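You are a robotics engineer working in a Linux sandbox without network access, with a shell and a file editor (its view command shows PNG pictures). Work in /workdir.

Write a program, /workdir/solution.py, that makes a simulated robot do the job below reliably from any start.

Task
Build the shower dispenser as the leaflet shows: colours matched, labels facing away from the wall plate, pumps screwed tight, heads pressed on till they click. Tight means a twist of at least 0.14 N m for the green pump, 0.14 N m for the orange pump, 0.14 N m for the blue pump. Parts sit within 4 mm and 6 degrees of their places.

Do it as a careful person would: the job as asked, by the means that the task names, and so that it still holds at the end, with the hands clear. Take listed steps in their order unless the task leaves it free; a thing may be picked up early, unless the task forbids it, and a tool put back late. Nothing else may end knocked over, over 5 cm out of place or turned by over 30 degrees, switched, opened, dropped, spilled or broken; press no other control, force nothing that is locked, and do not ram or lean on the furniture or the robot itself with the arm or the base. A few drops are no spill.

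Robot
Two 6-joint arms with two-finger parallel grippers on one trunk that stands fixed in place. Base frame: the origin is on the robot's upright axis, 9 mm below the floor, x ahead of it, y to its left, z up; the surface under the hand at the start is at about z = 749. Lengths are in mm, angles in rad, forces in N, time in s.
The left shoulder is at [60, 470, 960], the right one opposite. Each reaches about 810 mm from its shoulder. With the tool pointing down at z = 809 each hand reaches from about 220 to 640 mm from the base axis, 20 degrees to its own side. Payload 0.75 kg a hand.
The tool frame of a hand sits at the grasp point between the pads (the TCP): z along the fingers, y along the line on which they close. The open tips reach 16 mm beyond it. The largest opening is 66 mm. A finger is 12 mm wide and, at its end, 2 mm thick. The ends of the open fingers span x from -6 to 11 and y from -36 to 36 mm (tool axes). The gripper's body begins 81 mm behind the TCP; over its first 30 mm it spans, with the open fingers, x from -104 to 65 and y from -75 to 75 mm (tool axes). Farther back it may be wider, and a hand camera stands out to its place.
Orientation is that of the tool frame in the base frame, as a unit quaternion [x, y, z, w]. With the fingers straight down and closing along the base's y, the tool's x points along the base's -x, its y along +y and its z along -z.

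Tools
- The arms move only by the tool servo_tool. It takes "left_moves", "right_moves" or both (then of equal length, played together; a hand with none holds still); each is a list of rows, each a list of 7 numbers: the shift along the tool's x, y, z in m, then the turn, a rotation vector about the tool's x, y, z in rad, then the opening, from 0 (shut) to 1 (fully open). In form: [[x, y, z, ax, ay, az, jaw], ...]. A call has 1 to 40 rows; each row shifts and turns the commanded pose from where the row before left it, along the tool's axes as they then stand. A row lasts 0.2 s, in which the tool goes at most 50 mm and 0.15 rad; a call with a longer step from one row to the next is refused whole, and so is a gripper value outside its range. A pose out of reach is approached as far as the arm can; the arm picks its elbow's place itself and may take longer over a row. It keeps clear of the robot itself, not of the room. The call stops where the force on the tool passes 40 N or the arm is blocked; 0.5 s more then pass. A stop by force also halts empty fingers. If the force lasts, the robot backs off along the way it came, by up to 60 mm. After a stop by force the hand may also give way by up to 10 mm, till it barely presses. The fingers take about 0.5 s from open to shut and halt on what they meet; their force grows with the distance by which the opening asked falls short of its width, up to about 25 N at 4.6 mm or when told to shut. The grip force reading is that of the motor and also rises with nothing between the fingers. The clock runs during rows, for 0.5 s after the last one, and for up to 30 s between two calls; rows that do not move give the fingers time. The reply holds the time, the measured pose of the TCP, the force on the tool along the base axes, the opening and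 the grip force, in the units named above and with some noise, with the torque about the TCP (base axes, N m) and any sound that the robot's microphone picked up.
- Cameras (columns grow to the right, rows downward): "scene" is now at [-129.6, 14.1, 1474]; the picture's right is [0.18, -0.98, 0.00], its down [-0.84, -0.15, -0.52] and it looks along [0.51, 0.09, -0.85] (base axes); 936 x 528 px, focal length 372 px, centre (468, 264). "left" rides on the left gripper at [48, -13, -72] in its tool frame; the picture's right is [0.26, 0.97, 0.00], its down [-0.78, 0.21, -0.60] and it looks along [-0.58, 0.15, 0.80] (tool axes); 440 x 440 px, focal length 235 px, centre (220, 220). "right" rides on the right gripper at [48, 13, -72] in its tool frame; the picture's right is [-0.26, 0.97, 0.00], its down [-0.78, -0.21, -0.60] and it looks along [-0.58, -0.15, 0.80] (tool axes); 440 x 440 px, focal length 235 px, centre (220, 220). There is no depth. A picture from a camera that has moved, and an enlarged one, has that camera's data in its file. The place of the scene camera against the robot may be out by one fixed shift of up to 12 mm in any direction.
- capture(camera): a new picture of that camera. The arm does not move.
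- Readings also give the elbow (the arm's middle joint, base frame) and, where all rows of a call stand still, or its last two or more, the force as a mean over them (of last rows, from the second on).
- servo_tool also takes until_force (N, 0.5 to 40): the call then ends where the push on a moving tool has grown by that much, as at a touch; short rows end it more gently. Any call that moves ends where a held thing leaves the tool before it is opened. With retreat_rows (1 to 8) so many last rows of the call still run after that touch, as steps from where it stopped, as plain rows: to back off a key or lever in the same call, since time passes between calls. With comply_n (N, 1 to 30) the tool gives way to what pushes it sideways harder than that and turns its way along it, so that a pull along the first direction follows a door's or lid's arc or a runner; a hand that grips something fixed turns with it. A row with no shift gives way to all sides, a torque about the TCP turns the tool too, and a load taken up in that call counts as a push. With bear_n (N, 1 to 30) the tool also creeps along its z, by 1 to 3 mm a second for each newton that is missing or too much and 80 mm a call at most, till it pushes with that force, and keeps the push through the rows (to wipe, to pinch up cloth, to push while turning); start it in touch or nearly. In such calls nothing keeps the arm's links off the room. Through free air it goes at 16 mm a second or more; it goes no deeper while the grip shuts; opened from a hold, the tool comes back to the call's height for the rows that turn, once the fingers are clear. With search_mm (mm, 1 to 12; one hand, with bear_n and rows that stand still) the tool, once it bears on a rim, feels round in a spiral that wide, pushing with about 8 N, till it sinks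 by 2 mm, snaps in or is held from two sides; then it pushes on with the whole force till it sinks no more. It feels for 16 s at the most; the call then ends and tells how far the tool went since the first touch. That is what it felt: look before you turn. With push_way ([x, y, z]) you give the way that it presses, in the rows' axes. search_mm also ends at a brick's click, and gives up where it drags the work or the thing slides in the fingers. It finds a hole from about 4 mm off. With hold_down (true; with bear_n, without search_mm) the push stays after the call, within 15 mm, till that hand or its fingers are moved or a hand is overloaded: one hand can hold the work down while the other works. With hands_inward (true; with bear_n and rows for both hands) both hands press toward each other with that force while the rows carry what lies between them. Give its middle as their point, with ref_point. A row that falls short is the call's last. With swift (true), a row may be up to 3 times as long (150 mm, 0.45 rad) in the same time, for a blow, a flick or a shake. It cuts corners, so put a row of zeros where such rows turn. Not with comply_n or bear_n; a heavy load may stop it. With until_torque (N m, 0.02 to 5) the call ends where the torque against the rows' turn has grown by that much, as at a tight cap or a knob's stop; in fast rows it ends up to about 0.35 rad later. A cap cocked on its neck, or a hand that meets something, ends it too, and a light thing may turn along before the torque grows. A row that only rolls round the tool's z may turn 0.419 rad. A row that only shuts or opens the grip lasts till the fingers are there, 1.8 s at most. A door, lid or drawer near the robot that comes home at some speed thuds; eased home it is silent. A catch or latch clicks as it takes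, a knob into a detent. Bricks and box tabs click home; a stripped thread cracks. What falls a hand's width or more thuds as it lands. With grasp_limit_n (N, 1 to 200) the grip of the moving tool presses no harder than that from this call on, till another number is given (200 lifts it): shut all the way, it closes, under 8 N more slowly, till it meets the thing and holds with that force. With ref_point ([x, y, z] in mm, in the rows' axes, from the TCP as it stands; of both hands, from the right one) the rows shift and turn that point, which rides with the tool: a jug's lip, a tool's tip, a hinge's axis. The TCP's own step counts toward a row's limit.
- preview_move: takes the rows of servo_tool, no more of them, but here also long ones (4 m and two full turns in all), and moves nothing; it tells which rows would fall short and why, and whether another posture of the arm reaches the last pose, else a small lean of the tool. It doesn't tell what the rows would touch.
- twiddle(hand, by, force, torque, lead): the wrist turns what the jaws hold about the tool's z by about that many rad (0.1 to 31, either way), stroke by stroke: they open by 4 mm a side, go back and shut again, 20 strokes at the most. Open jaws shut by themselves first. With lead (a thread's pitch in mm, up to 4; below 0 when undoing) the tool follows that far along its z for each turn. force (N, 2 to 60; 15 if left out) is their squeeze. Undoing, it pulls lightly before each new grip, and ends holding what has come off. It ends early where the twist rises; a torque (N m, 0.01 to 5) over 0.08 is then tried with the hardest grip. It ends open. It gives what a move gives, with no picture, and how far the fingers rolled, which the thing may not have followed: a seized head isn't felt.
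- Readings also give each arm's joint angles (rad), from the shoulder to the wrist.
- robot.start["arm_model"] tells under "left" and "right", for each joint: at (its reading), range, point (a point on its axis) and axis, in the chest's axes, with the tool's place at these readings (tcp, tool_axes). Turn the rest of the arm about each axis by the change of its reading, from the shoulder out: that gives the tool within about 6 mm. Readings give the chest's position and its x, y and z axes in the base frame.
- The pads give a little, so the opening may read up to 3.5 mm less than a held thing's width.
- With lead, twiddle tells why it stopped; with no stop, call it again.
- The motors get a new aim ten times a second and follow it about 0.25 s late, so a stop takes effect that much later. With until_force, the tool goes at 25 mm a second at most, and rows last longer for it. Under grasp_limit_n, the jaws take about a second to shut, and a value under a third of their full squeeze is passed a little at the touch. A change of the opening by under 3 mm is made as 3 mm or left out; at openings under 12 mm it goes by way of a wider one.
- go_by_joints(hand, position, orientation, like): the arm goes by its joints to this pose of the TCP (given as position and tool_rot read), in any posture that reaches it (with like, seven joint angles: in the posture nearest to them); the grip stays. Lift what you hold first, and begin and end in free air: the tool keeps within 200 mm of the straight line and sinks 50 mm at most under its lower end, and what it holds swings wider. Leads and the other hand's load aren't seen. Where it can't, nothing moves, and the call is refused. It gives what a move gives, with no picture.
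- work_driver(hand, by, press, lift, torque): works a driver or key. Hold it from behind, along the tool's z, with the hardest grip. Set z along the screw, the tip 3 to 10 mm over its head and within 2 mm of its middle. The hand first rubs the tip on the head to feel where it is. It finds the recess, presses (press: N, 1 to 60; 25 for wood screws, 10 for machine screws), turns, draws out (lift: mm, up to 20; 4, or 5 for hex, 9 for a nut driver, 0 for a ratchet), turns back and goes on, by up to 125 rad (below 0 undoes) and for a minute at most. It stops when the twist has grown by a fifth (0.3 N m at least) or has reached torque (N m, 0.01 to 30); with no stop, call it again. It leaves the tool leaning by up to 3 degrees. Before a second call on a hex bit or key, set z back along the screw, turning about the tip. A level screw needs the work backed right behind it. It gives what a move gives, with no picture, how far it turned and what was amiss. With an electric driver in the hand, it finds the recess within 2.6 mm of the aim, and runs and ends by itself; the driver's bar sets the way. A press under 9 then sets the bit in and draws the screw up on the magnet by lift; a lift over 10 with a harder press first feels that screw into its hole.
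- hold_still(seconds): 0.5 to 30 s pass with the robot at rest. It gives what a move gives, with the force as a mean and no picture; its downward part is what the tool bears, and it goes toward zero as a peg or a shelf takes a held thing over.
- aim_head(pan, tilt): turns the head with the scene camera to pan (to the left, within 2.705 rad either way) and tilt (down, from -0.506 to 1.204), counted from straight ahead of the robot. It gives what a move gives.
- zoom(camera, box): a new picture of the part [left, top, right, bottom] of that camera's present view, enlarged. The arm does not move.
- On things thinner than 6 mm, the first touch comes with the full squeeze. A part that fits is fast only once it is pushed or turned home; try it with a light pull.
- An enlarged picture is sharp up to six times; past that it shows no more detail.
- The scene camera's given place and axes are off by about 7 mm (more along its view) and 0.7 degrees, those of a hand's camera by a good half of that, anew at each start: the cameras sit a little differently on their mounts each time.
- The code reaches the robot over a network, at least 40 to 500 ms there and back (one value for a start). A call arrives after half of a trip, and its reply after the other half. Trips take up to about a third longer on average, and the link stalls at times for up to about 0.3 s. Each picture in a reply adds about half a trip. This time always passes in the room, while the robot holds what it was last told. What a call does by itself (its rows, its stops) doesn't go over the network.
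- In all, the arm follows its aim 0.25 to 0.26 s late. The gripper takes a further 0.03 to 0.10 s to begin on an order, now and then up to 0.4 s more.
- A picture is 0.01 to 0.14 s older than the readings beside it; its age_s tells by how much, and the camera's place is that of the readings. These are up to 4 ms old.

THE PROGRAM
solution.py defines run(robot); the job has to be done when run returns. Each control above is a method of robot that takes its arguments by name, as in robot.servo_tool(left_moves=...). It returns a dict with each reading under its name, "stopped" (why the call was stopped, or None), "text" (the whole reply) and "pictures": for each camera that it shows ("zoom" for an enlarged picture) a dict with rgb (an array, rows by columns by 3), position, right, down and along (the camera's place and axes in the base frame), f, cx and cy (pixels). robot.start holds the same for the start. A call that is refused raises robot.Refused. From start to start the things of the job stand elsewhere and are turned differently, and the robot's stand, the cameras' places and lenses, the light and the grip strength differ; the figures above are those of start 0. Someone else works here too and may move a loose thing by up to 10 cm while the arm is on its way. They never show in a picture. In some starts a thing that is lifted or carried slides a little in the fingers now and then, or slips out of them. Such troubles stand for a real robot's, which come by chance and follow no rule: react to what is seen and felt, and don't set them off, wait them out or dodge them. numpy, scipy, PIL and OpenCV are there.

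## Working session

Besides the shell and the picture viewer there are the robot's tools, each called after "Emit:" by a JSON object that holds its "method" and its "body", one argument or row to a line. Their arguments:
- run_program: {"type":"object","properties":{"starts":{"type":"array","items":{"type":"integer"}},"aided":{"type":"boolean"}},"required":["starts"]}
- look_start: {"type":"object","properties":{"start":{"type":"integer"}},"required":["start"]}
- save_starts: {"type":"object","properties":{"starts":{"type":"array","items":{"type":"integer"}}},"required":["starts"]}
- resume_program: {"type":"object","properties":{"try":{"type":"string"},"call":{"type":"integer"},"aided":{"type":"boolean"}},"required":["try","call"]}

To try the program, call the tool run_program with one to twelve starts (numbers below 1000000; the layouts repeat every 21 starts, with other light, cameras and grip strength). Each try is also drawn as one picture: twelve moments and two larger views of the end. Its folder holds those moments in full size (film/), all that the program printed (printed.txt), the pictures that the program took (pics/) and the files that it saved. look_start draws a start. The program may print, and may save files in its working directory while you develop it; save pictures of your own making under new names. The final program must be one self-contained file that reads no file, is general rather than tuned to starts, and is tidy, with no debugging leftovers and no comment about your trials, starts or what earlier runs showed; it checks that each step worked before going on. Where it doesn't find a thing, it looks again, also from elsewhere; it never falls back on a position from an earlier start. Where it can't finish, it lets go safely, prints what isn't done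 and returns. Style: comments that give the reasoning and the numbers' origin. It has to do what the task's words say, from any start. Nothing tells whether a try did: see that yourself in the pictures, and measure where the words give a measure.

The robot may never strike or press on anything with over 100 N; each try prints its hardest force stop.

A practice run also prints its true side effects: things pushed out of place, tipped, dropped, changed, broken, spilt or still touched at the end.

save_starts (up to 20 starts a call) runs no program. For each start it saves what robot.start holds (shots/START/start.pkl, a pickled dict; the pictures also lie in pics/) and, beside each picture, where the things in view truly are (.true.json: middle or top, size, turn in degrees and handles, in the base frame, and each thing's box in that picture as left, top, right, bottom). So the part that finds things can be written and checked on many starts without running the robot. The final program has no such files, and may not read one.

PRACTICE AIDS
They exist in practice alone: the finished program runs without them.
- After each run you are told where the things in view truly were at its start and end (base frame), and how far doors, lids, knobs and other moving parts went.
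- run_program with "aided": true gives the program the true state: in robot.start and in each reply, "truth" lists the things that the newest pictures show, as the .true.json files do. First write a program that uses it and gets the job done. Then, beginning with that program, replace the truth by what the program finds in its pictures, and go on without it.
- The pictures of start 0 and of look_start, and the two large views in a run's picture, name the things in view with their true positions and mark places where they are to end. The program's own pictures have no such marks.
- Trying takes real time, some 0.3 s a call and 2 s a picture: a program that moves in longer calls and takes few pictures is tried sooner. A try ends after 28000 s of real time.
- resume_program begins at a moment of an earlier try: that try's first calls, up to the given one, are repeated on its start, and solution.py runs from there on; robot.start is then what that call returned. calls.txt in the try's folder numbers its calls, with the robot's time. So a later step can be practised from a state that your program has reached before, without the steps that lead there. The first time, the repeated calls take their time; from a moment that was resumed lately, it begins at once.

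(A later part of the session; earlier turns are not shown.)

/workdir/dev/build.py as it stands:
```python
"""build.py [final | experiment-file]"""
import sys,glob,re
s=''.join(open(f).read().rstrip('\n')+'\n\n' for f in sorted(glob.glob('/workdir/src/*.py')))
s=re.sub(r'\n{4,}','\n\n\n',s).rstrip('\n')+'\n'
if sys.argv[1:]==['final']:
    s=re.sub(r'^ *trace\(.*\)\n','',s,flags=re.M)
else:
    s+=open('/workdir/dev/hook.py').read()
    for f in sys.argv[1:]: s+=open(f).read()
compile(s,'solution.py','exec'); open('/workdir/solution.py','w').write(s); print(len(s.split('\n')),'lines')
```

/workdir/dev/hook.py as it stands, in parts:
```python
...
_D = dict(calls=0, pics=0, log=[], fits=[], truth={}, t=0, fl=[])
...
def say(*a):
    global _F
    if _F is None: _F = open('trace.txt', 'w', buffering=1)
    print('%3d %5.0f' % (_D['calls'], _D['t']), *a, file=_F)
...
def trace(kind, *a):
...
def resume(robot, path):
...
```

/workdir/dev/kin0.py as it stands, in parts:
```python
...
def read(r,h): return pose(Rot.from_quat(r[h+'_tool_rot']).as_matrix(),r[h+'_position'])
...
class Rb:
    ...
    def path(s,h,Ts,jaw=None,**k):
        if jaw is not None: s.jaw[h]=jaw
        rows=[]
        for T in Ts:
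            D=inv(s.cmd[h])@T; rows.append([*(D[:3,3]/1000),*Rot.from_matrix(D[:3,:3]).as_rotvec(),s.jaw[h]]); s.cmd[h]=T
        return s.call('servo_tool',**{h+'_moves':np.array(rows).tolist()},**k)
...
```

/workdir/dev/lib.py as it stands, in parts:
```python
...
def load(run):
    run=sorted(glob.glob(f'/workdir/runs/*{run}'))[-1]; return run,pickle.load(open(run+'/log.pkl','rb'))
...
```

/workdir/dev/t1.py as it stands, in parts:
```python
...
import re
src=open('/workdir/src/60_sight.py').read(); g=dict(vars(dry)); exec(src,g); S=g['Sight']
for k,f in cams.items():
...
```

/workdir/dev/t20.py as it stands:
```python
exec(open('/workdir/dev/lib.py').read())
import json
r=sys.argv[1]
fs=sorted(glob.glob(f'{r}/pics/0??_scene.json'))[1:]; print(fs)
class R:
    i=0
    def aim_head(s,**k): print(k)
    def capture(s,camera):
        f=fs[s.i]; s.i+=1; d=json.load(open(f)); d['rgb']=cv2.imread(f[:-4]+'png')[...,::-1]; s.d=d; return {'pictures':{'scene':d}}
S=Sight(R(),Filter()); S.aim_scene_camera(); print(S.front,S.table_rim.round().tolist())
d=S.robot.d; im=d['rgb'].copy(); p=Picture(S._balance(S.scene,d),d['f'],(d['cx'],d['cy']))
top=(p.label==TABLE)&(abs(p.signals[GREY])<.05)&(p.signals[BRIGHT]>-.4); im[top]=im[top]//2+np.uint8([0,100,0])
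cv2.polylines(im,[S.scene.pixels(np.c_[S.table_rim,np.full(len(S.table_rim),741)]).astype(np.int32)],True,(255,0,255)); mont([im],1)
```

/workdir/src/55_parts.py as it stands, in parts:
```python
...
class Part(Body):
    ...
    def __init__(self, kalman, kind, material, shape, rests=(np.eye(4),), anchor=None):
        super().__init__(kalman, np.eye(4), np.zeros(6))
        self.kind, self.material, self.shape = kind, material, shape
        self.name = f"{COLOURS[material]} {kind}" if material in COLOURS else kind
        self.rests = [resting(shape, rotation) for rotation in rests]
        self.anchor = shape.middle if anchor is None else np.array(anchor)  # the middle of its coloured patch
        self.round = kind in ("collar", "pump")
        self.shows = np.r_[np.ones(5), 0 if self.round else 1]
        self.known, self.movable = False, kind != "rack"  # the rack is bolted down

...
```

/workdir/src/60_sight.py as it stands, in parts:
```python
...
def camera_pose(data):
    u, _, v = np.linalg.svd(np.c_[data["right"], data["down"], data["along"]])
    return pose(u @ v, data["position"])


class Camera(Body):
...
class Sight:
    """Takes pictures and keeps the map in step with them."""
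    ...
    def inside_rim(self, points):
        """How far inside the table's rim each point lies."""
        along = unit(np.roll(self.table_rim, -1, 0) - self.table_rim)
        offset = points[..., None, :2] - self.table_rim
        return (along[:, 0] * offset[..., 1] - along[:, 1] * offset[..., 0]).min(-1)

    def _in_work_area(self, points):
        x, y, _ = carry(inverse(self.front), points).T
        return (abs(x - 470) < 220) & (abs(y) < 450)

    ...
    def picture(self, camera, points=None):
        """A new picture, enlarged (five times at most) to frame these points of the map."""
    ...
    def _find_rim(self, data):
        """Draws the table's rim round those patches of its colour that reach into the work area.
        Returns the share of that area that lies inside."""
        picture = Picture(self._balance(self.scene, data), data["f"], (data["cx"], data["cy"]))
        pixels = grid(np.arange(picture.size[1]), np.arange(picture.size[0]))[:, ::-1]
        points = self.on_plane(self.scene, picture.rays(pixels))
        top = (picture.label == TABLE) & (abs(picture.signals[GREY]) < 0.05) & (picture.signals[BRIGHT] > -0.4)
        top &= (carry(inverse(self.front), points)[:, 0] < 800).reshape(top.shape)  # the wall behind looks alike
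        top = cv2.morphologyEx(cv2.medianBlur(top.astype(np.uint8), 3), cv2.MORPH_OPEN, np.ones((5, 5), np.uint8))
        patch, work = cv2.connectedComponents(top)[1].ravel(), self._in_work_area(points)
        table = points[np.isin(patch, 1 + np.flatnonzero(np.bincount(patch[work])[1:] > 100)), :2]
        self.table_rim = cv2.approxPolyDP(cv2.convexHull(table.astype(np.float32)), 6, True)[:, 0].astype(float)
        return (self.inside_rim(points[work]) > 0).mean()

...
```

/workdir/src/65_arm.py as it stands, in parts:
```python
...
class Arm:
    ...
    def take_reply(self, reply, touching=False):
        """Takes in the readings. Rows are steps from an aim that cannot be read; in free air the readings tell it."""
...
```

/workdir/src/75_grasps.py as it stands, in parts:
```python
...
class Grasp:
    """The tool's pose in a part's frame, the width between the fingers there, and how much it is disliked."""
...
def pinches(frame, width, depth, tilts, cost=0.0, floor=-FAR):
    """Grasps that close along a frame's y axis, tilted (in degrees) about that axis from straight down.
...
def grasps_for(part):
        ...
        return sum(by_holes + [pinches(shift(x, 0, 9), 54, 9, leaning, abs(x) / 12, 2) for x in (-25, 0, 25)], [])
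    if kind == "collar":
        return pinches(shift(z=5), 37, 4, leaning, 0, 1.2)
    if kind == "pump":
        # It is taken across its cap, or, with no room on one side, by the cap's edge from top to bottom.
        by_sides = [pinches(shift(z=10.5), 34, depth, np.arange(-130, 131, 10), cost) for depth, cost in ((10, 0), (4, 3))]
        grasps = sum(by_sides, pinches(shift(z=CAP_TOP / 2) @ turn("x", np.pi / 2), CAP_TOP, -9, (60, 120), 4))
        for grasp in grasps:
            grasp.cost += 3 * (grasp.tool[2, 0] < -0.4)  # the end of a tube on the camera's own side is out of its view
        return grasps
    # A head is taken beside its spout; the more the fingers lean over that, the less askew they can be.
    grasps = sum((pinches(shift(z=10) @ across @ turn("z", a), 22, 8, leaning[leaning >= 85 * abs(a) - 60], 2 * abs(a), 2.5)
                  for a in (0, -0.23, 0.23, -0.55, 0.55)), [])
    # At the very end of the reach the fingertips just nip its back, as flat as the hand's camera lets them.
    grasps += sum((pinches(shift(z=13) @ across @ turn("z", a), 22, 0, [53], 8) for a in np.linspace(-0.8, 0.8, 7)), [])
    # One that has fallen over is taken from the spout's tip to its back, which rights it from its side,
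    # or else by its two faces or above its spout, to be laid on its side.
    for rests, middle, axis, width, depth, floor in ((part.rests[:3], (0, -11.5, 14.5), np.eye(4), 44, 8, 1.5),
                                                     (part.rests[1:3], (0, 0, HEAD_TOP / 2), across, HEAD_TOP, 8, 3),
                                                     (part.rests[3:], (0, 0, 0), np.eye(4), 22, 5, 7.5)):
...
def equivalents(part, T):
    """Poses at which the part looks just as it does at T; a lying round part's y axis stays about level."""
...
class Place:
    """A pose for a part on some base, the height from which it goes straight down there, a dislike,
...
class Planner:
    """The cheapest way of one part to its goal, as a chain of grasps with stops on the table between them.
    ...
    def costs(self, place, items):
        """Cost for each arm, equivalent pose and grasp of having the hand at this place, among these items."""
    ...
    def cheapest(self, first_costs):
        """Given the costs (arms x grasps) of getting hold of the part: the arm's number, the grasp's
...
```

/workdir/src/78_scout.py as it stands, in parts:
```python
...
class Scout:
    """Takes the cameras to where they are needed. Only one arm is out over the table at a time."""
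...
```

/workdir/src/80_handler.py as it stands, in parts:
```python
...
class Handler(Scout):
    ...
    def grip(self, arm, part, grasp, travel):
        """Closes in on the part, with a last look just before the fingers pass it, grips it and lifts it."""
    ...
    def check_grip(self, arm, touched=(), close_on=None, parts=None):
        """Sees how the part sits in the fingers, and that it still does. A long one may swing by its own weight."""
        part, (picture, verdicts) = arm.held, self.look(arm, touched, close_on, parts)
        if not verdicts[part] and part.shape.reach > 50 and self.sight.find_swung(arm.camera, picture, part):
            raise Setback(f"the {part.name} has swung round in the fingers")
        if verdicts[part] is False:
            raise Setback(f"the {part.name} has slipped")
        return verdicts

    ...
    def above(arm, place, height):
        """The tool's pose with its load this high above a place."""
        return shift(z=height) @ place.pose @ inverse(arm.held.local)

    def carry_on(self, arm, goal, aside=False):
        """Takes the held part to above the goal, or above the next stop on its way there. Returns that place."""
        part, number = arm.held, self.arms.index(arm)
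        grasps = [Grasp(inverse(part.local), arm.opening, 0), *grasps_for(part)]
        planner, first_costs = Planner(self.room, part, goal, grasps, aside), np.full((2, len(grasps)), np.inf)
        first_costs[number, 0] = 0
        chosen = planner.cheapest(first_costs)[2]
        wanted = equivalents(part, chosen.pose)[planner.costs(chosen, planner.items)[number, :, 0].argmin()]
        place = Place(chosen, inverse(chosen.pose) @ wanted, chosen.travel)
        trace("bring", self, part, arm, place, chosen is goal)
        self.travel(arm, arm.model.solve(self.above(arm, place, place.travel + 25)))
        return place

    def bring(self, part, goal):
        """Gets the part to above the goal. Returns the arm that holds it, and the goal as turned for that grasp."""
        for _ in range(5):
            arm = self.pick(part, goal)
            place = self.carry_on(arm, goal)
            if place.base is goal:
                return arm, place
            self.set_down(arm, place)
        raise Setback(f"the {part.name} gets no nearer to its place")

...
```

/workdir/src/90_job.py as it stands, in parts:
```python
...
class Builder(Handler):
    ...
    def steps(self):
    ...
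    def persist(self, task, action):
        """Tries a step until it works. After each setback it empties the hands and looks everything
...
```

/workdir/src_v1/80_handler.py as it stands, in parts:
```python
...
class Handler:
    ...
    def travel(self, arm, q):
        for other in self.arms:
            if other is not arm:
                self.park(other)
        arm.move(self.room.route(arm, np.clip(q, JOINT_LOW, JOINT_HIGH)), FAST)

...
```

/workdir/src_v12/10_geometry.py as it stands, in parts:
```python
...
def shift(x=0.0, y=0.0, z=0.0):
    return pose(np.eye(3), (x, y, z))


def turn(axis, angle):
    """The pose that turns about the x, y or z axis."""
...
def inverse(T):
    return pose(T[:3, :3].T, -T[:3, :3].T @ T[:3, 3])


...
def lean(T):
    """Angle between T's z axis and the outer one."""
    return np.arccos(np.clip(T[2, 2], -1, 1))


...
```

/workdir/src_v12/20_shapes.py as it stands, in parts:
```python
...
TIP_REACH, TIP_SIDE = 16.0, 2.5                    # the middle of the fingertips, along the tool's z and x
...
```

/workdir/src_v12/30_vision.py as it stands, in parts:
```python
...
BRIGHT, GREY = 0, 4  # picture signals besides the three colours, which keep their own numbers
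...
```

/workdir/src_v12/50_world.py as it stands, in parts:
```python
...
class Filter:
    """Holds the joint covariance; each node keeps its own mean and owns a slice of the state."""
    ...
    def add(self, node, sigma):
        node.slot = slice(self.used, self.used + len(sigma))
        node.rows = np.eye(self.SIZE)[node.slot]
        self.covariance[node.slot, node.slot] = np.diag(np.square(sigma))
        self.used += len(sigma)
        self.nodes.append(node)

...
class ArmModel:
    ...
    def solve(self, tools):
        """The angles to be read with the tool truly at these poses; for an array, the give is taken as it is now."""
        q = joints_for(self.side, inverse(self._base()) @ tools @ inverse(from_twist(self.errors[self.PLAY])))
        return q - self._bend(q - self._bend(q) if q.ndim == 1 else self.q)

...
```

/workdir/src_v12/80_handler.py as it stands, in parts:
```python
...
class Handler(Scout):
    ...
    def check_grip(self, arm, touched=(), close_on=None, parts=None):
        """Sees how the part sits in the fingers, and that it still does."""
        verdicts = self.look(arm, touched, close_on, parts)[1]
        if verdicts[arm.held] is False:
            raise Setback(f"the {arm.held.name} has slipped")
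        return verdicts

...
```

View /workdir/pics/m.png

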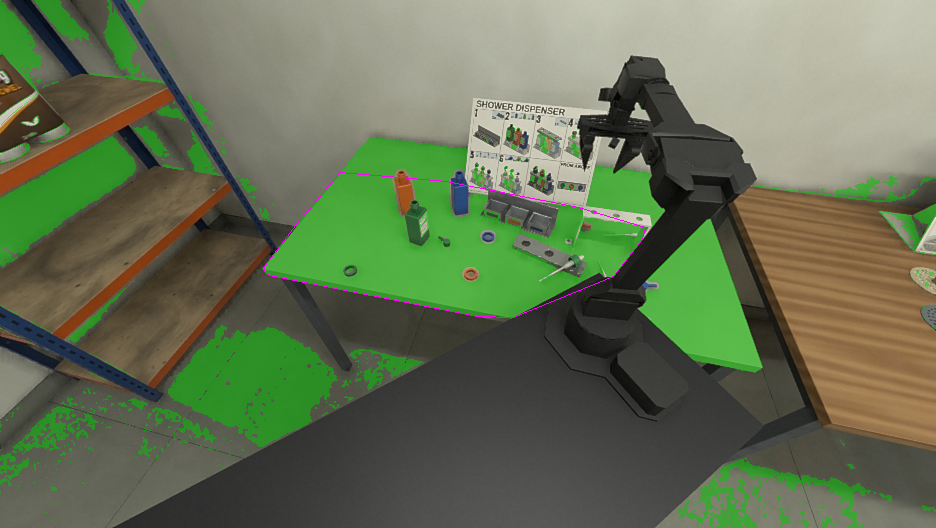

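```bash
cd /workdir; python3 - <<'E'
import sys
sys.path.insert(0,'dev'); from sub import sub
f='src/60_sight.py'
sub(f,'''        """Draws the table's rim round those patches of its colour that reach into the work area.
        Returns the share of that area that lies inside."""
''','''        """Draws the table's rim round the large, bright patches of its colour, since an arm may cut it in two
        and the floor is darker. Returns the share of the work area that lies inside."""
''')
sub(f,'''        patch, work = cv2.connectedComponents(top)[1].ravel(), self._in_work_area(points)
        table = points[np.isin(patch, 1 + np.flatnonzero(np.bincount(patch[work])[1:] > 100)), :2]
''','''        patch = cv2.connectedComponents(top)[1].ravel()
        sizes = np.bincount(patch[self._in_work_area(points, 700) & (picture.signals[BRIGHT].ravel() > -0.2)])[1:]
        table = points[np.isin(patch, 1 + np.flatnonzero(sizes > 0.1 * sizes.max())), :2]
''')
sub(f,'''(self.inside_rim(points[work]) > 0).mean()''','''(self.inside_rim(points[self._in_work_area(points)]) > 0).mean()''')
sub(f,'''    def _in_work_area(self, points):
''','''    def _in_work_area(self, points, half_width=450):
''')
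sub(f,'''(abs(y) < 450)''','''(abs(y) < half_width)''')
E
python3 dev/t20.py runs/097_start212 | tail -1; cat > dev/t21.py <<'E'
exec(open('/workdir/dev/lib.py').read())
import json
for r in sorted(glob.glob('keep/090_*'))+sorted(glob.glob('runs/09*/pics')):
    fs=sorted(glob.glob(f'{r}/0??_scene.json'))
    d=json.load(open(fs[1])); d['rgb']=cv2.imread(fs[1][:-4]+'png')[...,::-1]
    S=Sight(None,Filter()); S.scene=Camera(S.kalman,'scene',d,camera_pose(d),[1]*6)
    sh=S._find_rim(d); print(r[5:17],'%.2f'%sh,S.table_rim.min(0).round(),S.table_rim.max(0).round())
E
python3 dev/t21.py; grep -v " mv " runs/097_start220/trace.txt | grep -B12 -A6 SETBACK | cut -c1-200
```

```text
 [   0.     0.     0.     1. ]] [[1097.0, -179.0], [738.0, 145.0], [711.0, 151.0], [694.0, 146.0], [-152.0, -757.0], [-172.0, -802.0], [212.0, -1166.0], [842.0, -507.0]]
090_start209 0.97 [ 212. -724.] [795. 697.]
090_start211 0.95 [ 253. -690.] [797. 622.]
090_start212 0.36 [ 192. -948.] [799. 155.]
090_start213 0.88 [ 230. -745.] [798. 629.]
090_start214 1.00 [ 169. -808.] [800. 501.]
090_start215 0.96 [ 219. -594.] [800. 756.]
090_start216 1.00 [ 210. -644.] [797. 644.]
090_start217 1.00 [ 232. -696.] [797. 626.]
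090_start218 0.98 [ 208. -801.] [800. 593.]
090_start219 1.00 [ 225. -763.] [800. 571.]
097_start212 0.36 [ 190. -948.] [797. 157.]
097_start217 1.00 [ 233. -696.] [796. 633.]
097_start220 1.00 [ 182. -787.] [800. 614.]
097_start221 1.00 [ 215. -686.] [800. 637.]
439   748   FEED blue pump [-1.6  0.2 -5.8] 0.1 depth 5.7 -112.0 elbow 1.53
441   751   look r pl:0.79 opu:0.72 bpu:1.03 in hand [-0.2  0.1 -1.   0.1  1.  -0.2]
442   751   look s br:0.68
445   755   look r bpu:1.01 in hand [-0.2  0.1 -1.   0.1  1.1 -0.2]
445   755   FEED blue pump [-0.2 -1.2 -6.6] 0.6 depth 6.5 -21 elbow 1.69
446   757   DOWN [0.5 0.6 6.8]
449   761   look r br:0.68 pl:0.76 opu:0.77 gco:0.80 bco:0.82 bpu:0.84
449   761   RESULT blue pump [ 0.9 -1.  -1.3 -0.2 -0.8 -0. ]
449   761 STAGE put the blue pump in cpu 83 mem ['302', '265']
451   765   look r br:0.56 pl:0.77 opu:0.66!16 gco:0.61 oco:0.65 ghe:0.80 gpu:0.66 gpu:0.67
459   787   LEAVE 0
461   789   look r gpu:0.59 pl:0.48 pl:0.46 opu:0.43!19 opu:0.50 gpu:0.72 gpu:0.71
465   821 SETBACK the dispenser has turned along ['screw_pump']
465   821 STAGE setback cpu 84 mem ['302', '266']
472   829   look s bbo:0.01!22 bbo:0.04 br:0.70 pl:0.83 gpu:0.81 opu:0.69!18 bpu:0.84 gco:0.80!16 oco:0.82 bco:0.82 ghe:0.83 ohe:0.86 LOST ['bbo']
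474   841   look r br:0.53 pl:0.80 opu:0.23!32 opu:0.49 gco:0.70 oco:0.61 ghe:0.80 gpu:0.71 gpu:0.71
485   863   LEAVE 0
487   865   look r gpu:0.72 pl:0.70 opu:0.58!48 opu:0.58 gpu:0.70 gpu:0.70
487   865   SCREW green pump [  0.5  -0.4 134.2] None 0.00
```

```bash
cd /workdir; cat dev/r.sh; cat dev/e_tmp.py; grep STAGE runs/097_start217/trace.txt | sed -n 9,12p
```

```text
#!/bin/bash
# r.sh run/state first last : experiment that resumes and runs these steps
cat > /workdir/dev/e_tmp.py <<E2

def experiment(robot):
    H = resume(robot, '$1.pkl')
    $4
    for s in H.steps()[$2:$3]: H.persist(*s)
E2
python3 /workdir/dev/build.py /workdir/dev/e_tmp.py

def experiment(robot):
    H = resume(robot, '086_start181/state_748.pkl')
    
    for s in H.steps()[17:19]: H.persist(*s)
311   542 STAGE put the orange collar on cpu 51 mem ['261', '261']
340   588 STAGE put the blue collar on cpu 53 mem ['261', '261']
375   660 STAGE put the green pump in cpu 61 mem ['288', '269']
404   709 STAGE put the orange pump in cpu 67 mem ['288', '269']
```

```bash
cd /workdir; cat > dev/e26.py <<'E'

def experiment(robot):
    H = resume(robot, '097_start217/state_340.pkl')
    todo = {1: 0.9, 2: -0.8, 3: 0.55}; grip = H.grip
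    def g(arm, part, grasp, travel):
        grip(arm, part, grasp, travel)
        if part.kind == 'pump' and part.material in todo:
            p = shift(TIP_SIDE, 0, 10); part.local = p @ turn('y', todo.pop(part.material)) @ inverse(p) @ part.local
            say('FAKE SWING')
    H.grip = g
    for s in H.steps()[10:13]: H.persist(*s)
E
python3 dev/build.py dev/e26.py
```

```text
2937 lines
```

Emit:
{"method": "resume_program", "body": {
  "try": "097_start217",
  "call": 340
}}

```text
start 217: the program ran to its end; ended at 884 s after 183 calls; force stops 0; side effects: none; picture: runs/098_start217/film.png
truly, at the start (base frame, mm): dispenser bracket middle [450.0, -45.0, 772.0], turned -89.0 degrees; shampoo bottle middle [508.0, 161.0, 810.0], turned -53.0 degrees; green collar middle [423.0, 128.0, 742.0], turned -14.0 degrees; conditioner bottle middle [483.0, 272.0, 810.0], turned 104.0 degrees; orange collar middle [612.0, 338.0, 742.0], turned 8.0 degrees; body wash bottle middle [584.0, -87.0, 810.0], turned -90.0 degrees; blue collar middle [354.0, 245.0, 742.0], turned 107.0 degrees; neck plate middle [308.0, 49.0, 745.0], turned 91.0 degrees; green pump middle [577.0, -371.0, 749.0], turned -133.0 degrees; green pump head middle [366.0, -341.0, 746.0], turned 45.0 degrees; orange pump middle [304.0, -384.0, 749.0], turned 1.0 degrees; orange pump head middle [260.0, -148.0, 746.0], turned 162.0 degrees; blue pump middle [266.0, -69.0, 749.0], turned -147.0 degrees; blue pump head middle [581.0, -198.0, 746.0], turned 14.0 degrees
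truly, at the end (base frame, mm): dispenser bracket middle [390.0, -198.0, 772.0], turned 45.0 degrees; shampoo bottle middle [339.0, -252.0, 814.0], turned 44.0 degrees; green collar middle [338.0, -252.0, 865.0], turned -148.0 degrees; conditioner bottle middle [393.0, -200.0, 814.0], turned 45.0 degrees; orange collar middle [392.0, -200.0, 865.0], turned 11.0 degrees; body wash bottle middle [445.0, -146.0, 814.0], turned 45.0 degrees; blue collar middle [444.0, -146.0, 865.0], turned -8.0 degrees; neck plate middle [393.0, -198.0, 852.0], turned -135.0 degrees; green pump middle [502.0, -314.0, 749.0], turned -48.0 degrees; green pump head middle [366.0, -341.0, 746.0], turned 45.0 degrees; orange pump middle [392.0, -200.0, 849.0], turned 64.0 degrees; orange pump head middle [260.0, -148.0, 746.0], turned 162.0 degrees; blue pump middle [445.0, -147.0, 849.0], turned 135.0 degrees; dispenser leaflet middle [795.0, -44.0, 870.0], turned -100.0 degrees
Trying to put the green pump in: no grasp takes the green pump to its place
Trying to put the green pump in: no grasp takes the green pump to its place
Trying to put the green pump in: no grasp takes the green pump to its place
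Trying to put the green pump in: no grasp takes the green pump to its place
Trying to put the green pump in: no grasp takes the green pump to its place
Trying to put the green pump in: no grasp takes the green pump to its place
Trying to put the green pump in: no grasp takes the green pump to its place
Trying to put the green pump in: no grasp takes the green pump to its place
Trying to put the green pump in: no grasp takes the green pump to its place
```

```bash
cd /workdir; grep -v " mv " runs/098_start217/trace.txt | grep -v "look s\|FEED\|STAGE" | sed -E 's/ (br|pl|.bo|.co|.he):[0-9.!]+//g' | cut -c1-170 | awk 'NR<22 || NR>48' | head -80; ls runs/098_start217/film
```

```text
340     0  plan green pump right w 34 at [ 630.1 -337.6  761.4] tilt 17 q [ 0.1  1.1  0.7  0.3  1.5 -0.8] cost 3.1
344   606   look r gpu:0.80 gpu:0.80
344   606  plan green pump right w 34 at [ 629.8 -340.3  761.2] tilt 17 q [ 0.1  1.1  0.7  0.3  1.4 -0.8] cost 2.5
347   611   look r gpu:0.66!21
350   616  gripped green pump 32.5 of 34 force 33.2
352   617   look r gpu:0.80 in hand [ 2.3 -0.  -1.3 -0.3 -1.8  0. ]
352   617 FAKE SWING
352   617 SETBACK no grasp takes the green pump to its place ['fit_pump', 'fit', 'bring', 'carry_on', 'cheapest']
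352   617 no state Can't get local object 'experiment.<locals>.g'
355   624    < servo_tool stopped in row 1 (right hand): the force on the tool changed by as much as was asked; the commanded pose now lies on the row's line, as far alon
367   648   look r gpu:0.77
368   648 SETBACK no grasp takes the green pump to its place ['fit_pump', 'fit', 'bring', 'pick', 'choose_grasp', 'cheapest']
368   648 no state Can't get local object 'experiment.<locals>.g'
377   663   look r gpu:0.77
378   663 SETBACK no grasp takes the green pump to its place ['fit_pump', 'fit', 'bring', 'pick', 'choose_grasp', 'cheapest']
378   663 no state Can't get local object 'experiment.<locals>.g'
387   677   look r gpu:0.76
388   677 SETBACK no grasp takes the green pump to its place ['fit_pump', 'fit', 'bring', 'pick', 'choose_grasp', 'cheapest']
388   677 no state Can't get local object 'experiment.<locals>.g'
397   691   look r gpu:0.76
398   691 SETBACK no grasp takes the green pump to its place ['fit_pump', 'fit', 'bring', 'pick', 'choose_grasp', 'cheapest']
471   799  gripped orange pump 31.3 of 34 force 33.3
473   801   look r opu:0.79 opu:0.78 in hand [-0.9  0.  -0.2 -0.3  0.4 -0.5]
473   801  bring orange pump GOAL [ 410.2 -201.1  878.2] -45
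475   808   look r gpu:0.70 opu:0.87 bpu:0.80 in hand [-0.3  0.  -0.6 -0.2 -2.  -0.4]
478   811   look r gpu:0.64 opu:0.87 bpu:0.73 in hand [-0.3  0.2 -0.7 -0.6 -1.9 -0.8]
482   816   look r opu:0.87 in hand [-0.3  0.1 -0.8 -0.5 -2.2 -0.7]
484   818   look r gpu:0.80 opu:0.89 bpu:0.82 in hand [-0.3  0.2 -0.8 -0.4 -2.2 -0.6]
490   825   look r opu:0.89 in hand [-0.3  0.2 -0.7 -0.4 -2.1 -0.6]
491   827   DOWN [1.4 2.4 6.6]
494   830   look r gpu:0.80 bpu:0.74 opu:0.77 opu:0.77 LOST ['br']
494   830   RESULT orange pump [-0.   1.7  3.7 -2.7 -0.4  0. ]
494   830 no state Can't get local object 'experiment.<locals>.g'
494   830  plan blue pump right w 34 at [273.5 -25.8 759.7] tilt 13 q [ 1.2  0.9  1.2 -0.1  1.3  2.6] cost 1.2
496   840   look r opu:0.54 bpu:0.71 bpu:0.71
496   840  plan blue pump right w 34 at [273.4 -25.9 759.8] tilt 13 q [ 1.2  0.9  1.2 -0.1  1.3  2.6] cost 0.5
499   844   look r bpu:0.71
502   849  gripped blue pump 32.2 of 34 force 32.7
504   851   look r bpu:0.79 bpu:0.80 in hand [-0.2  0.2  1.6  0.2 -0.2 -0.3]
504   851 FAKE SWING
504   851  bring blue pump GOAL [ 462.8 -146.   878.2] -30
506   861   look r gpu:0.79 bpu:0.19!20 bpu:0.82 in hand [ 0.3 -0.1  1.3  0.5 -0.7  0.3]
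509   866   look r bpu:0.74 bpu:0.74 in hand [ 0.2 -0.   1.   0.5 -0.3  0.3]
513   871   look r bpu:0.74 bpu:0.74 in hand [ 0.2  0.   0.9  0.5 -0.   0.3]
515   873   look r gpu:0.82 bpu:0.83 in hand [ 0.2  0.   0.9  0.5 -0.3  0.3]
519   878   look r bpu:0.80 bpu:0.81 in hand [ 0.1  0.1  0.9  0.4 -0.5  0.2]
520   880   DOWN [-0.4  1.4  6.9]
523   883   look r gpu:0.68 opu:0.52 bpu:0.81
523   883   RESULT blue pump [-0.4  0.3  3.7 -0.6 -1.7  0. ]
523   883 no state Can't get local object 'experiment.<locals>.g'
00_0s.png
01_46s.png
02_82s.png
03_129s.png
04_165s.png
05_207s.png
06_261s.png
07_338s.png
08_420s.png
09_588s.png
10_733s.png
11_884s.png
```

```bash
cd /workdir; grep -v " mv " runs/098_start217/trace.txt | grep -A8 "FAKE" | sed -n '10,20p' | sed -E 's/ (br|pl|.bo|.co|.he):[0-9.!]+//g' | cut -c1-150; python3 dev/bal.py 2 1 runs/098_start217/bal/367.png runs/098_start217/bal/377.png; grep -n "def pump_shape" -A12 src/20_shapes.py; grep -n "def rack_shape" -A10 src/20_shapes.py; grep -n "def hand_balls" -A22 src/20_shapes.py
```

```text
--
455   770 FAKE SWING
455   770  bring orange pump relay [ 430.  -440.   752.9] -75
457   776   look r gpu:0.73 opu:0.42!55 opu:0.84 in hand [-1.  -0.1  3.5  0.3 21.6  0.5]
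463   787   look r gpu:0.74 opu:0.79 opu:0.79
463   787  plan orange pump right w 34 at [ 422.8 -429.9  760.5] tilt 35 q [ 0.4  0.6  2.  -0.8  1.   2. ] cost 1.1
465   791   look r opu:0.73 opu:0.73
465   791  plan orange pump right w 34 at [ 422.3 -429.5  760.4] tilt 35 q [ 0.4  0.6  2.  -0.8  1.   2. ] cost 0.7
468   795   look r opu:0.71
471   799  gripped orange pump 31.3 of 34 force 33.3
--
190:def pump_shape(colour):
191-    s = Shape(3)
192-    s.drum(17.2, 0, CAP_TOP, colour, rounding=1)
193-    s.drum(7, CAP_TOP, NUT_TOP, WHITE)
194-    s.drum(3.95, NUT_TOP, STEM_TOP, WHITE, rounding=0.7, rims=(False, True))
195-    s.drum(6.85, -18, 0, WHITE, rims=(False, False))
196-    s.drum(2.2, TUBE_END, -31, WHITE, rounding=1, rims=(False, False))
197-    return s.finish()
198-
199-
200-def head_shape(colour):
201-    s = Shape(2.5)
202-    s.drum(10.9, 0, HEAD_TOP, colour, rounding=1.5)
207:def rack_shape():
208-    s = Shape(7)
209-    for (x0, x1), x in zip(((-90, -30), (-30, 30), (30, 90)), (-60, 0, 60)):
210-        s.box((x0, -23, 121), (x1, 23, 127), WHITE, hole=(x, 8.7), edges=False)
211-    for x, foot in ((-90, -112), (84, 90)):
212-        s.box((x, -23, 0), (x + 6, 23, 121), WHITE, edges=False)
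213-        s.box((foot, -12, 0), (foot + 22, 12, 6), WHITE, edges=False)
214-    s.rectangle(-90, -23, 90, 23, 127)
215-    return s.finish()
216-
217-
234:def hand_balls(opening):
235-    """Balls (x, y, z, radius in the tool's frame) that cover the hand, with a margin that grows from the tips."""
236-    balls = [(x, y, -103, 31) for x in (-12, 12) for y in (-54, -18, 18, 54)]
237-    balls += [(54, -14, -80, 21), (54, 14, -80, 21), (-80, 0, -120, 39), (0, 0, -150, 40), (0, 0, -195, 42)]
238-    # A finger is a wedge, 12 x 2 at its tip and 62 x 24 at 64 mm behind it.
239-    for back, across, side in itertools.product((1, 5, 10, 16, 23, 31, 40, 51, 64), np.linspace(-1, 1, 4), (-1, 1)):
240-        radius = 0.85 + 0.2 * back
241-        balls.append((TIP_SIDE + across * (5 + 0.25 * back), side * (opening / 2 + radius), TIP_REACH - back, radius))
242-    return np.array(balls, float)
```

View /workdir/pics/m.png

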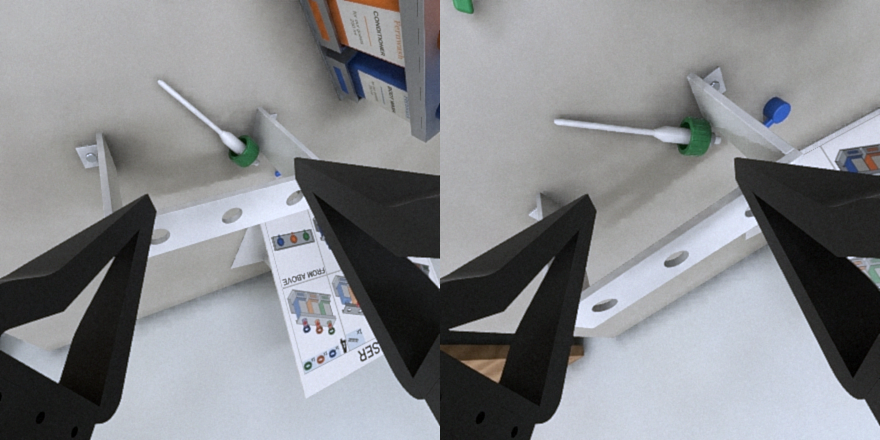

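```bash
cd /workdir; python3 - <<'E'
import sys
sys.path.insert(0,'dev'); from sub import sub
sub('src/75_grasps.py','''  # the end of a tube on the camera's own side is out of its view
        return grasps
''','''  # the end of a tube on the camera's own side is out of its view
        # One whose cap has got under the rack is pulled out by its tube.
        return sum((pinches(shift(z=z), 4.4, 3, np.arange(50, 131, 15), 8 - z / 15) for z in (-42, -62, -82)), grasps)
''')
s=open('src/80_handler.py').read(); a=s.index('    def carry_on'); b=s.index('    def bring')
s=s[:a]+'''    def carry_on(self, arm, goal, aside=False):
        """Takes the held part to above the goal, or above the next stop on its way there. Returns that place.
        If the part swings round in the fingers meanwhile, the way is planned anew."""
        part, number = arm.held, self.arms.index(arm)
        for _ in range(3):
            grasps = [Grasp(inverse(part.local), arm.opening, 0), *grasps_for(part)]
            planner, first_costs = Planner(self.room, part, goal, grasps, aside), np.full((2, len(grasps)), np.inf)
            first_costs[number, 0] = 0
            chosen = planner.cheapest(first_costs)[2]
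            wanted = equivalents(part, chosen.pose)[planner.costs(chosen, planner.items)[number, :, 0].argmin()]
            place = Place(chosen, inverse(chosen.pose) @ wanted, chosen.travel)
            trace("bring", self, part, arm, place, chosen is goal)
            self.travel(arm, arm.model.solve(self.above(arm, place, place.travel + 25)))
            if part.long:
                with contextlib.suppress(Setback):  # whatever comes next checks again
                    self.check_grip(arm, parts=[part])
            if lean(grasps[0].tool @ part.local) < 0.25:
                break
        return place

'''+s[b:]
open('src/80_handler.py','w').write(s)
sub('src/80_handler.py','''and that it still does. A long one may swing by its own weight."""''','''and that it still does."""''')
sub('src/80_handler.py','part.shape.reach > 50 and','part.long and')
sub('src/55_parts.py','''        self.shows = ''','''        self.long = shape.reach > 50  # enough to swing round in the fingers by its own weight
        self.shows = ''')
E
cat >> dev/hook.py <<'E'
_resume = resume
def resume(robot, path):
    H = _resume(robot, path)
    for p in H.parts.values(): p.long = p.shape.reach > 50
    return H
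E
cat > dev/e26.py <<'E'

def experiment(robot):
    H = resume(robot, '097_start217/state_340.pkl'); _D['calls'] = 368
    for a in H.arms: a.take_reply(robot.hold_still(seconds=0.5))
    H.lost.add(H.parts['pump', 1])
    todo = {2: 0.9, 3: -0.9}; travel = Scout.travel
    def g(s, arm, q):
        travel(s, arm, q); part = arm.held
        if part and part.kind == 'pump' and part.material in todo:
            p = shift(TIP_SIDE, 0, 10); part.local = p @ turn('y', todo.pop(part.material)) @ inverse(p) @ part.local
            say('FAKE SWING')
    Scout.travel = g
    for s in H.steps()[10:13]: H.persist(*s)
E
python3 dev/build.py dev/e26.py; sed -n '1p;26,30p' runs/098_start217/calls.txt; wc -l runs/098_start217/calls.txt
```

```text
2953 lines
1 0.2 s capture
26 62.5 s servo_tool
27 62.7 s capture
28 65.7 s servo_tool
29 65.9 s capture
30 75.0 s servo_tool
523 runs/098_start217/calls.txt
```

Emit:
{"method": "resume_program", "body": {
  "try": "098_start217",
  "call": 368
}}

```text
start 217: the program ran to its end; ended at 864 s after 134 calls; force stops 0; side effects: none; picture: runs/099_start217/film.png
truly, at the start (base frame, mm): dispenser bracket middle [450.0, -45.0, 772.0], turned -89.0 degrees; shampoo bottle middle [508.0, 161.0, 810.0], turned -53.0 degrees; green collar middle [423.0, 128.0, 742.0], turned -14.0 degrees; conditioner bottle middle [483.0, 272.0, 810.0], turned 104.0 degrees; orange collar middle [612.0, 338.0, 742.0], turned 8.0 degrees; body wash bottle middle [584.0, -87.0, 810.0], turned -90.0 degrees; blue collar middle [354.0, 245.0, 742.0], turned 107.0 degrees; neck plate middle [308.0, 49.0, 745.0], turned 91.0 degrees; green pump middle [577.0, -371.0, 749.0], turned -133.0 degrees; green pump head middle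 [366.0, -341.0, 746.0], turned 45.0 degrees; orange pump middle [304.0, -384.0, 749.0], turned 1.0 degrees; orange pump head middle [260.0, -148.0, 746.0], turned 162.0 degrees; blue pump middle [266.0, -69.0, 749.0], turned -147.0 degrees; blue pump head middle [581.0, -198.0, 746.0], turned 14.0 degrees
truly, at the end (base frame, mm): dispenser bracket middle [390.0, -198.0, 772.0], turned 45.0 degrees; shampoo bottle middle [338.0, -252.0, 814.0], turned 44.0 degrees; green collar middle [338.0, -252.0, 865.0], turned -148.0 degrees; conditioner bottle middle [392.0, -200.0, 814.0], turned 45.0 degrees; orange collar middle [391.0, -200.0, 865.0], turned 11.0 degrees; body wash bottle middle [445.0, -146.0, 814.0], turned 45.0 degrees; blue collar middle [444.0, -146.0, 865.0], turned -8.0 degrees; neck plate middle [392.0, -198.0, 852.0], turned -135.0 degrees; green pump middle [338.0, -252.0, 843.0], turned 9.0 degrees; green pump head middle [366.0, -341.0, 746.0], turned 45.0 degrees; orange pump middle [392.0, -200.0, 843.0], turned 102.0 degrees; orange pump head middle [260.0, -148.0, 746.0], turned 162.0 degrees; blue pump middle [445.0, -146.0, 843.0], turned 132.0 degrees; blue pump head middle [581.0, -198.0, 746.0], turned 14.0 degrees; dispenser leaflet middle [795.0, -44.0, 870.0], turned -100.0 degrees
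Trying to put the green pump in: no grasp takes the green pump to its place
```

```bash
cd /workdir; grep -v " mv " runs/099_start217/trace.txt | grep -v "look s\|FEED" | sed -E 's/ (br|pl|.bo|.co|.he):[0-9.!]+//g' | cut -c1-150 | head -70
```

```text
379   666   look r gpu:0.78
380   666 SETBACK no grasp takes the green pump to its place ['fit_pump', 'fit', 'bring', 'pick', 'choose_grasp', 'cheapest']
380   666 STAGE setback cpu 7 mem ['312', '206']
387   670  plan green pump right w 4.4 at [ 494.9 -340.2  752.7] tilt 44 q [ 0.2  0.6  2.2  2.6  0.5 -0.1] cost 3.3
389   685   look r opu:0.78 gpu:0.83
389   685  plan green pump right w 4.4 at [ 493.8 -340.9  753.7] tilt 44 q [ 0.2  0.6  2.2  2.7  0.5 -0.1] cost 2.8
392   692   look r gpu:0.75
395   697  gripped green pump 3.4 of 4.4 force 32.9
397   699   look r gpu:0.90 in hand [ 1.9 -0.4  1.3 -0.3 -0.2  0.3]
397   699  bring green pump relay [ 430.  -440.   753.8] -90
399   708   look r gpu:0.87 in hand [ 0.6  0.1  2.8 -0.1  1.  -0.1]
400   708   look r gpu:0.84 opu:0.79 in hand [ 0.2  0.2  3.2 -0.1  1.4 -0.1]
406   716   look r opu:0.77 gpu:0.75 gpu:0.75
406   716  plan green pump right w 34 at [ 423.7 -429.5  761.4] tilt 27 q [ 0.4  0.5  2.2 -0.9  0.7  2.8] cost 1.6
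408   723   look r opu:0.72 gpu:0.78 gpu:0.78
408   723  plan green pump right w 34 at [ 423.9 -428.   761.3] tilt 27 q [ 0.4  0.5  2.2 -0.9  0.7  2.8] cost 1.1
411   727   look r gpu:0.72
414   732  gripped green pump 31.6 of 34 force 32.7
416   733   look r gpu:0.82 opu:0.70 in hand [-0.6  0.1 -0.3 -0.1  0.6 -0.4]
416   733  bring green pump GOAL [ 357.  -254.7  878.9] 120
418   740   look r gpu:0.66 gpu:0.66 in hand [-0.8  0.1 -0.2 -0.1  0.3 -0.4]
419   740   look r gpu:0.65 gpu:0.63 opu:0.82 in hand [-0.8  0.1 -0.2 -0.1  0.2 -0.4]
422   743   look r gpu:0.65 gpu:0.65 opu:0.81 in hand [-0.8  0.1 -0.2 -0.   0.4 -0.4]
427   749   look r gpu:0.66 gpu:0.67 in hand [-0.7  0.1 -0.4  0.   0.6 -0.3]
429   751   look r gpu:0.77 gpu:0.79 opu:0.80 bpu:0.60 in hand [-0.8  0.1 -0.3 -0.   0.4 -0.4]
434   757   look r gpu:0.79 gpu:0.79 in hand [-0.9  0.2 -0.1 -0.1  0.2 -0.5]
435   759   DOWN [-1.3 -0.6  3.9]
438   762   look r opu:0.82 gpu:0.82
438   762   RESULT green pump [-0.3  0.1  0.2  0.3 -0.3 -0. ]
438   762 STAGE put the green pump in cpu 28 mem ['350', '222']
438   762  plan orange pump right w 34 at [ 280.2 -390.4  761.2] tilt 15 q [ 0.6  0.3  2.5 -0.5  0.6  1. ] cost 1.4
440   768   look r opu:0.80 opu:0.80
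440   768  plan orange pump right w 34 at [ 280.  -390.5  761.2] tilt 15 q [ 0.6  0.3  2.5 -0.5  0.6  1. ] cost 1.1
443   772   look r opu:0.75
446   777  gripped orange pump 31.9 of 34 force 33.5
448   779   look r opu:0.88 in hand [0.4 0.1 0.9 0.4 0.4 0.2]
448   779  bring orange pump GOAL [ 412.  -201.3  879.2] -45
449   787 FAKE SWING
450   787   look r opu:0.17 opu:0.62!15 in hand [-0.6  0.1  1.1 -0.5  1.  -1.4]
451   787   look r opu:0.72 opu:0.76 LOST ['br'] in hand [ 0.3  0.2  0.5 -0.5  1.  -1.4]
454   790   look r opu:0.81!13 LOST ['br'] in hand [ 0.6 -0.3  0.2 -0.  -0.2  1.4]
458   795   look r opu:0.75 opu:0.77 in hand [ 0.8 -0.2 -0.  -0.1  1.2  1.1]
460   798   look r gpu:0.07 gpu:0.06 opu:0.77 opu:0.77 LOST ['gpu'] in hand [ 0.7 -0.2 -0.  -0.1  0.9  1. ]
464   803   look r opu:0.73 opu:0.74 in hand [ 0.6 -0.1  0.1 -0.1  0.9  0.9]
465   805   DOWN [-0.5  0.2  6.2]
468   808   look r opu:0.75 opu:0.76
468   808   RESULT orange pump [ 0.1  0.2  0.2  0.7  0.8 -0. ]
468   808 STAGE put the orange pump in cpu 36 mem ['350', '222']
468   808  plan blue pump right w 34 at [275.3 -26.4 760.7] tilt 13 q [ 1.2  0.9  1.2 -0.1  1.3  2.6] cost 1.1
470   818   look r gpu:0.57 opu:0.56 bpu:0.72 bpu:0.70 LOST ['gbo']
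470   818  plan blue pump right w 34 at [275.2 -26.3 760.7] tilt 13 q [ 1.2  0.9  1.2 -0.1  1.3  2.6] cost 0.5
473   822   look r bpu:0.66
476   827  gripped blue pump 32.9 of 34 force 33.0
478   829   look r bpu:0.79 bpu:0.80 in hand [-0.5  0.1 -1.1 -0.3  0.1 -0.4]
478   829  bring blue pump GOAL [ 463.9 -147.1  879.1] -30
479   838 FAKE SWING
480   838   look r bpu:0.12 bpu:0.30 in hand [-7.4  0.1  4.7 -0.1 51.7 -0.5]
480   838   SWUNG blue pump 0.6461057004092527
481   838   look r bpu:0.81 in hand [-0.6 -0.2 -1.   0.  -0.8  0.4]
484   842   look r bpu:0.74 bpu:0.75 LOST ['ghe'] in hand [-0.5 -0.1 -1.1 -0.1 -0.5  0.2]
491   850   look r bpu:0.79 bpu:0.78 in hand [-0.4 -0.1 -1.3 -0.1 -0.3  0.2]
493   852   look r bpu:0.76 bpu:0.78 in hand [-0.5 -0.1 -1.2 -0.1 -0.4  0.2]
498   858   look r bpu:0.86 in hand [-0.5 -0.1 -1.1 -0.1 -0.6  0.1]
499   860   DOWN [-0.2 -0.6  5.4]
502   864   look r bpu:0.75 bpu:0.76
502   864   RESULT blue pump [ 0.4  0.1  0.2  0.1  1.  -0. ]
502   864 STAGE put the blue pump in cpu 44 mem ['350', '223']
```

```bash
cd /workdir; sed -i 's/for z in (-42, -62, -82))/for z in (-42, -62, -82, -98))/' src/75_grasps.py; python3 dev/build.py; rm -rf runs/09[7-9]_*/{bal,pics,film,log.pkl}; cp -r src src_v13
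```

```text
2940 lines
```

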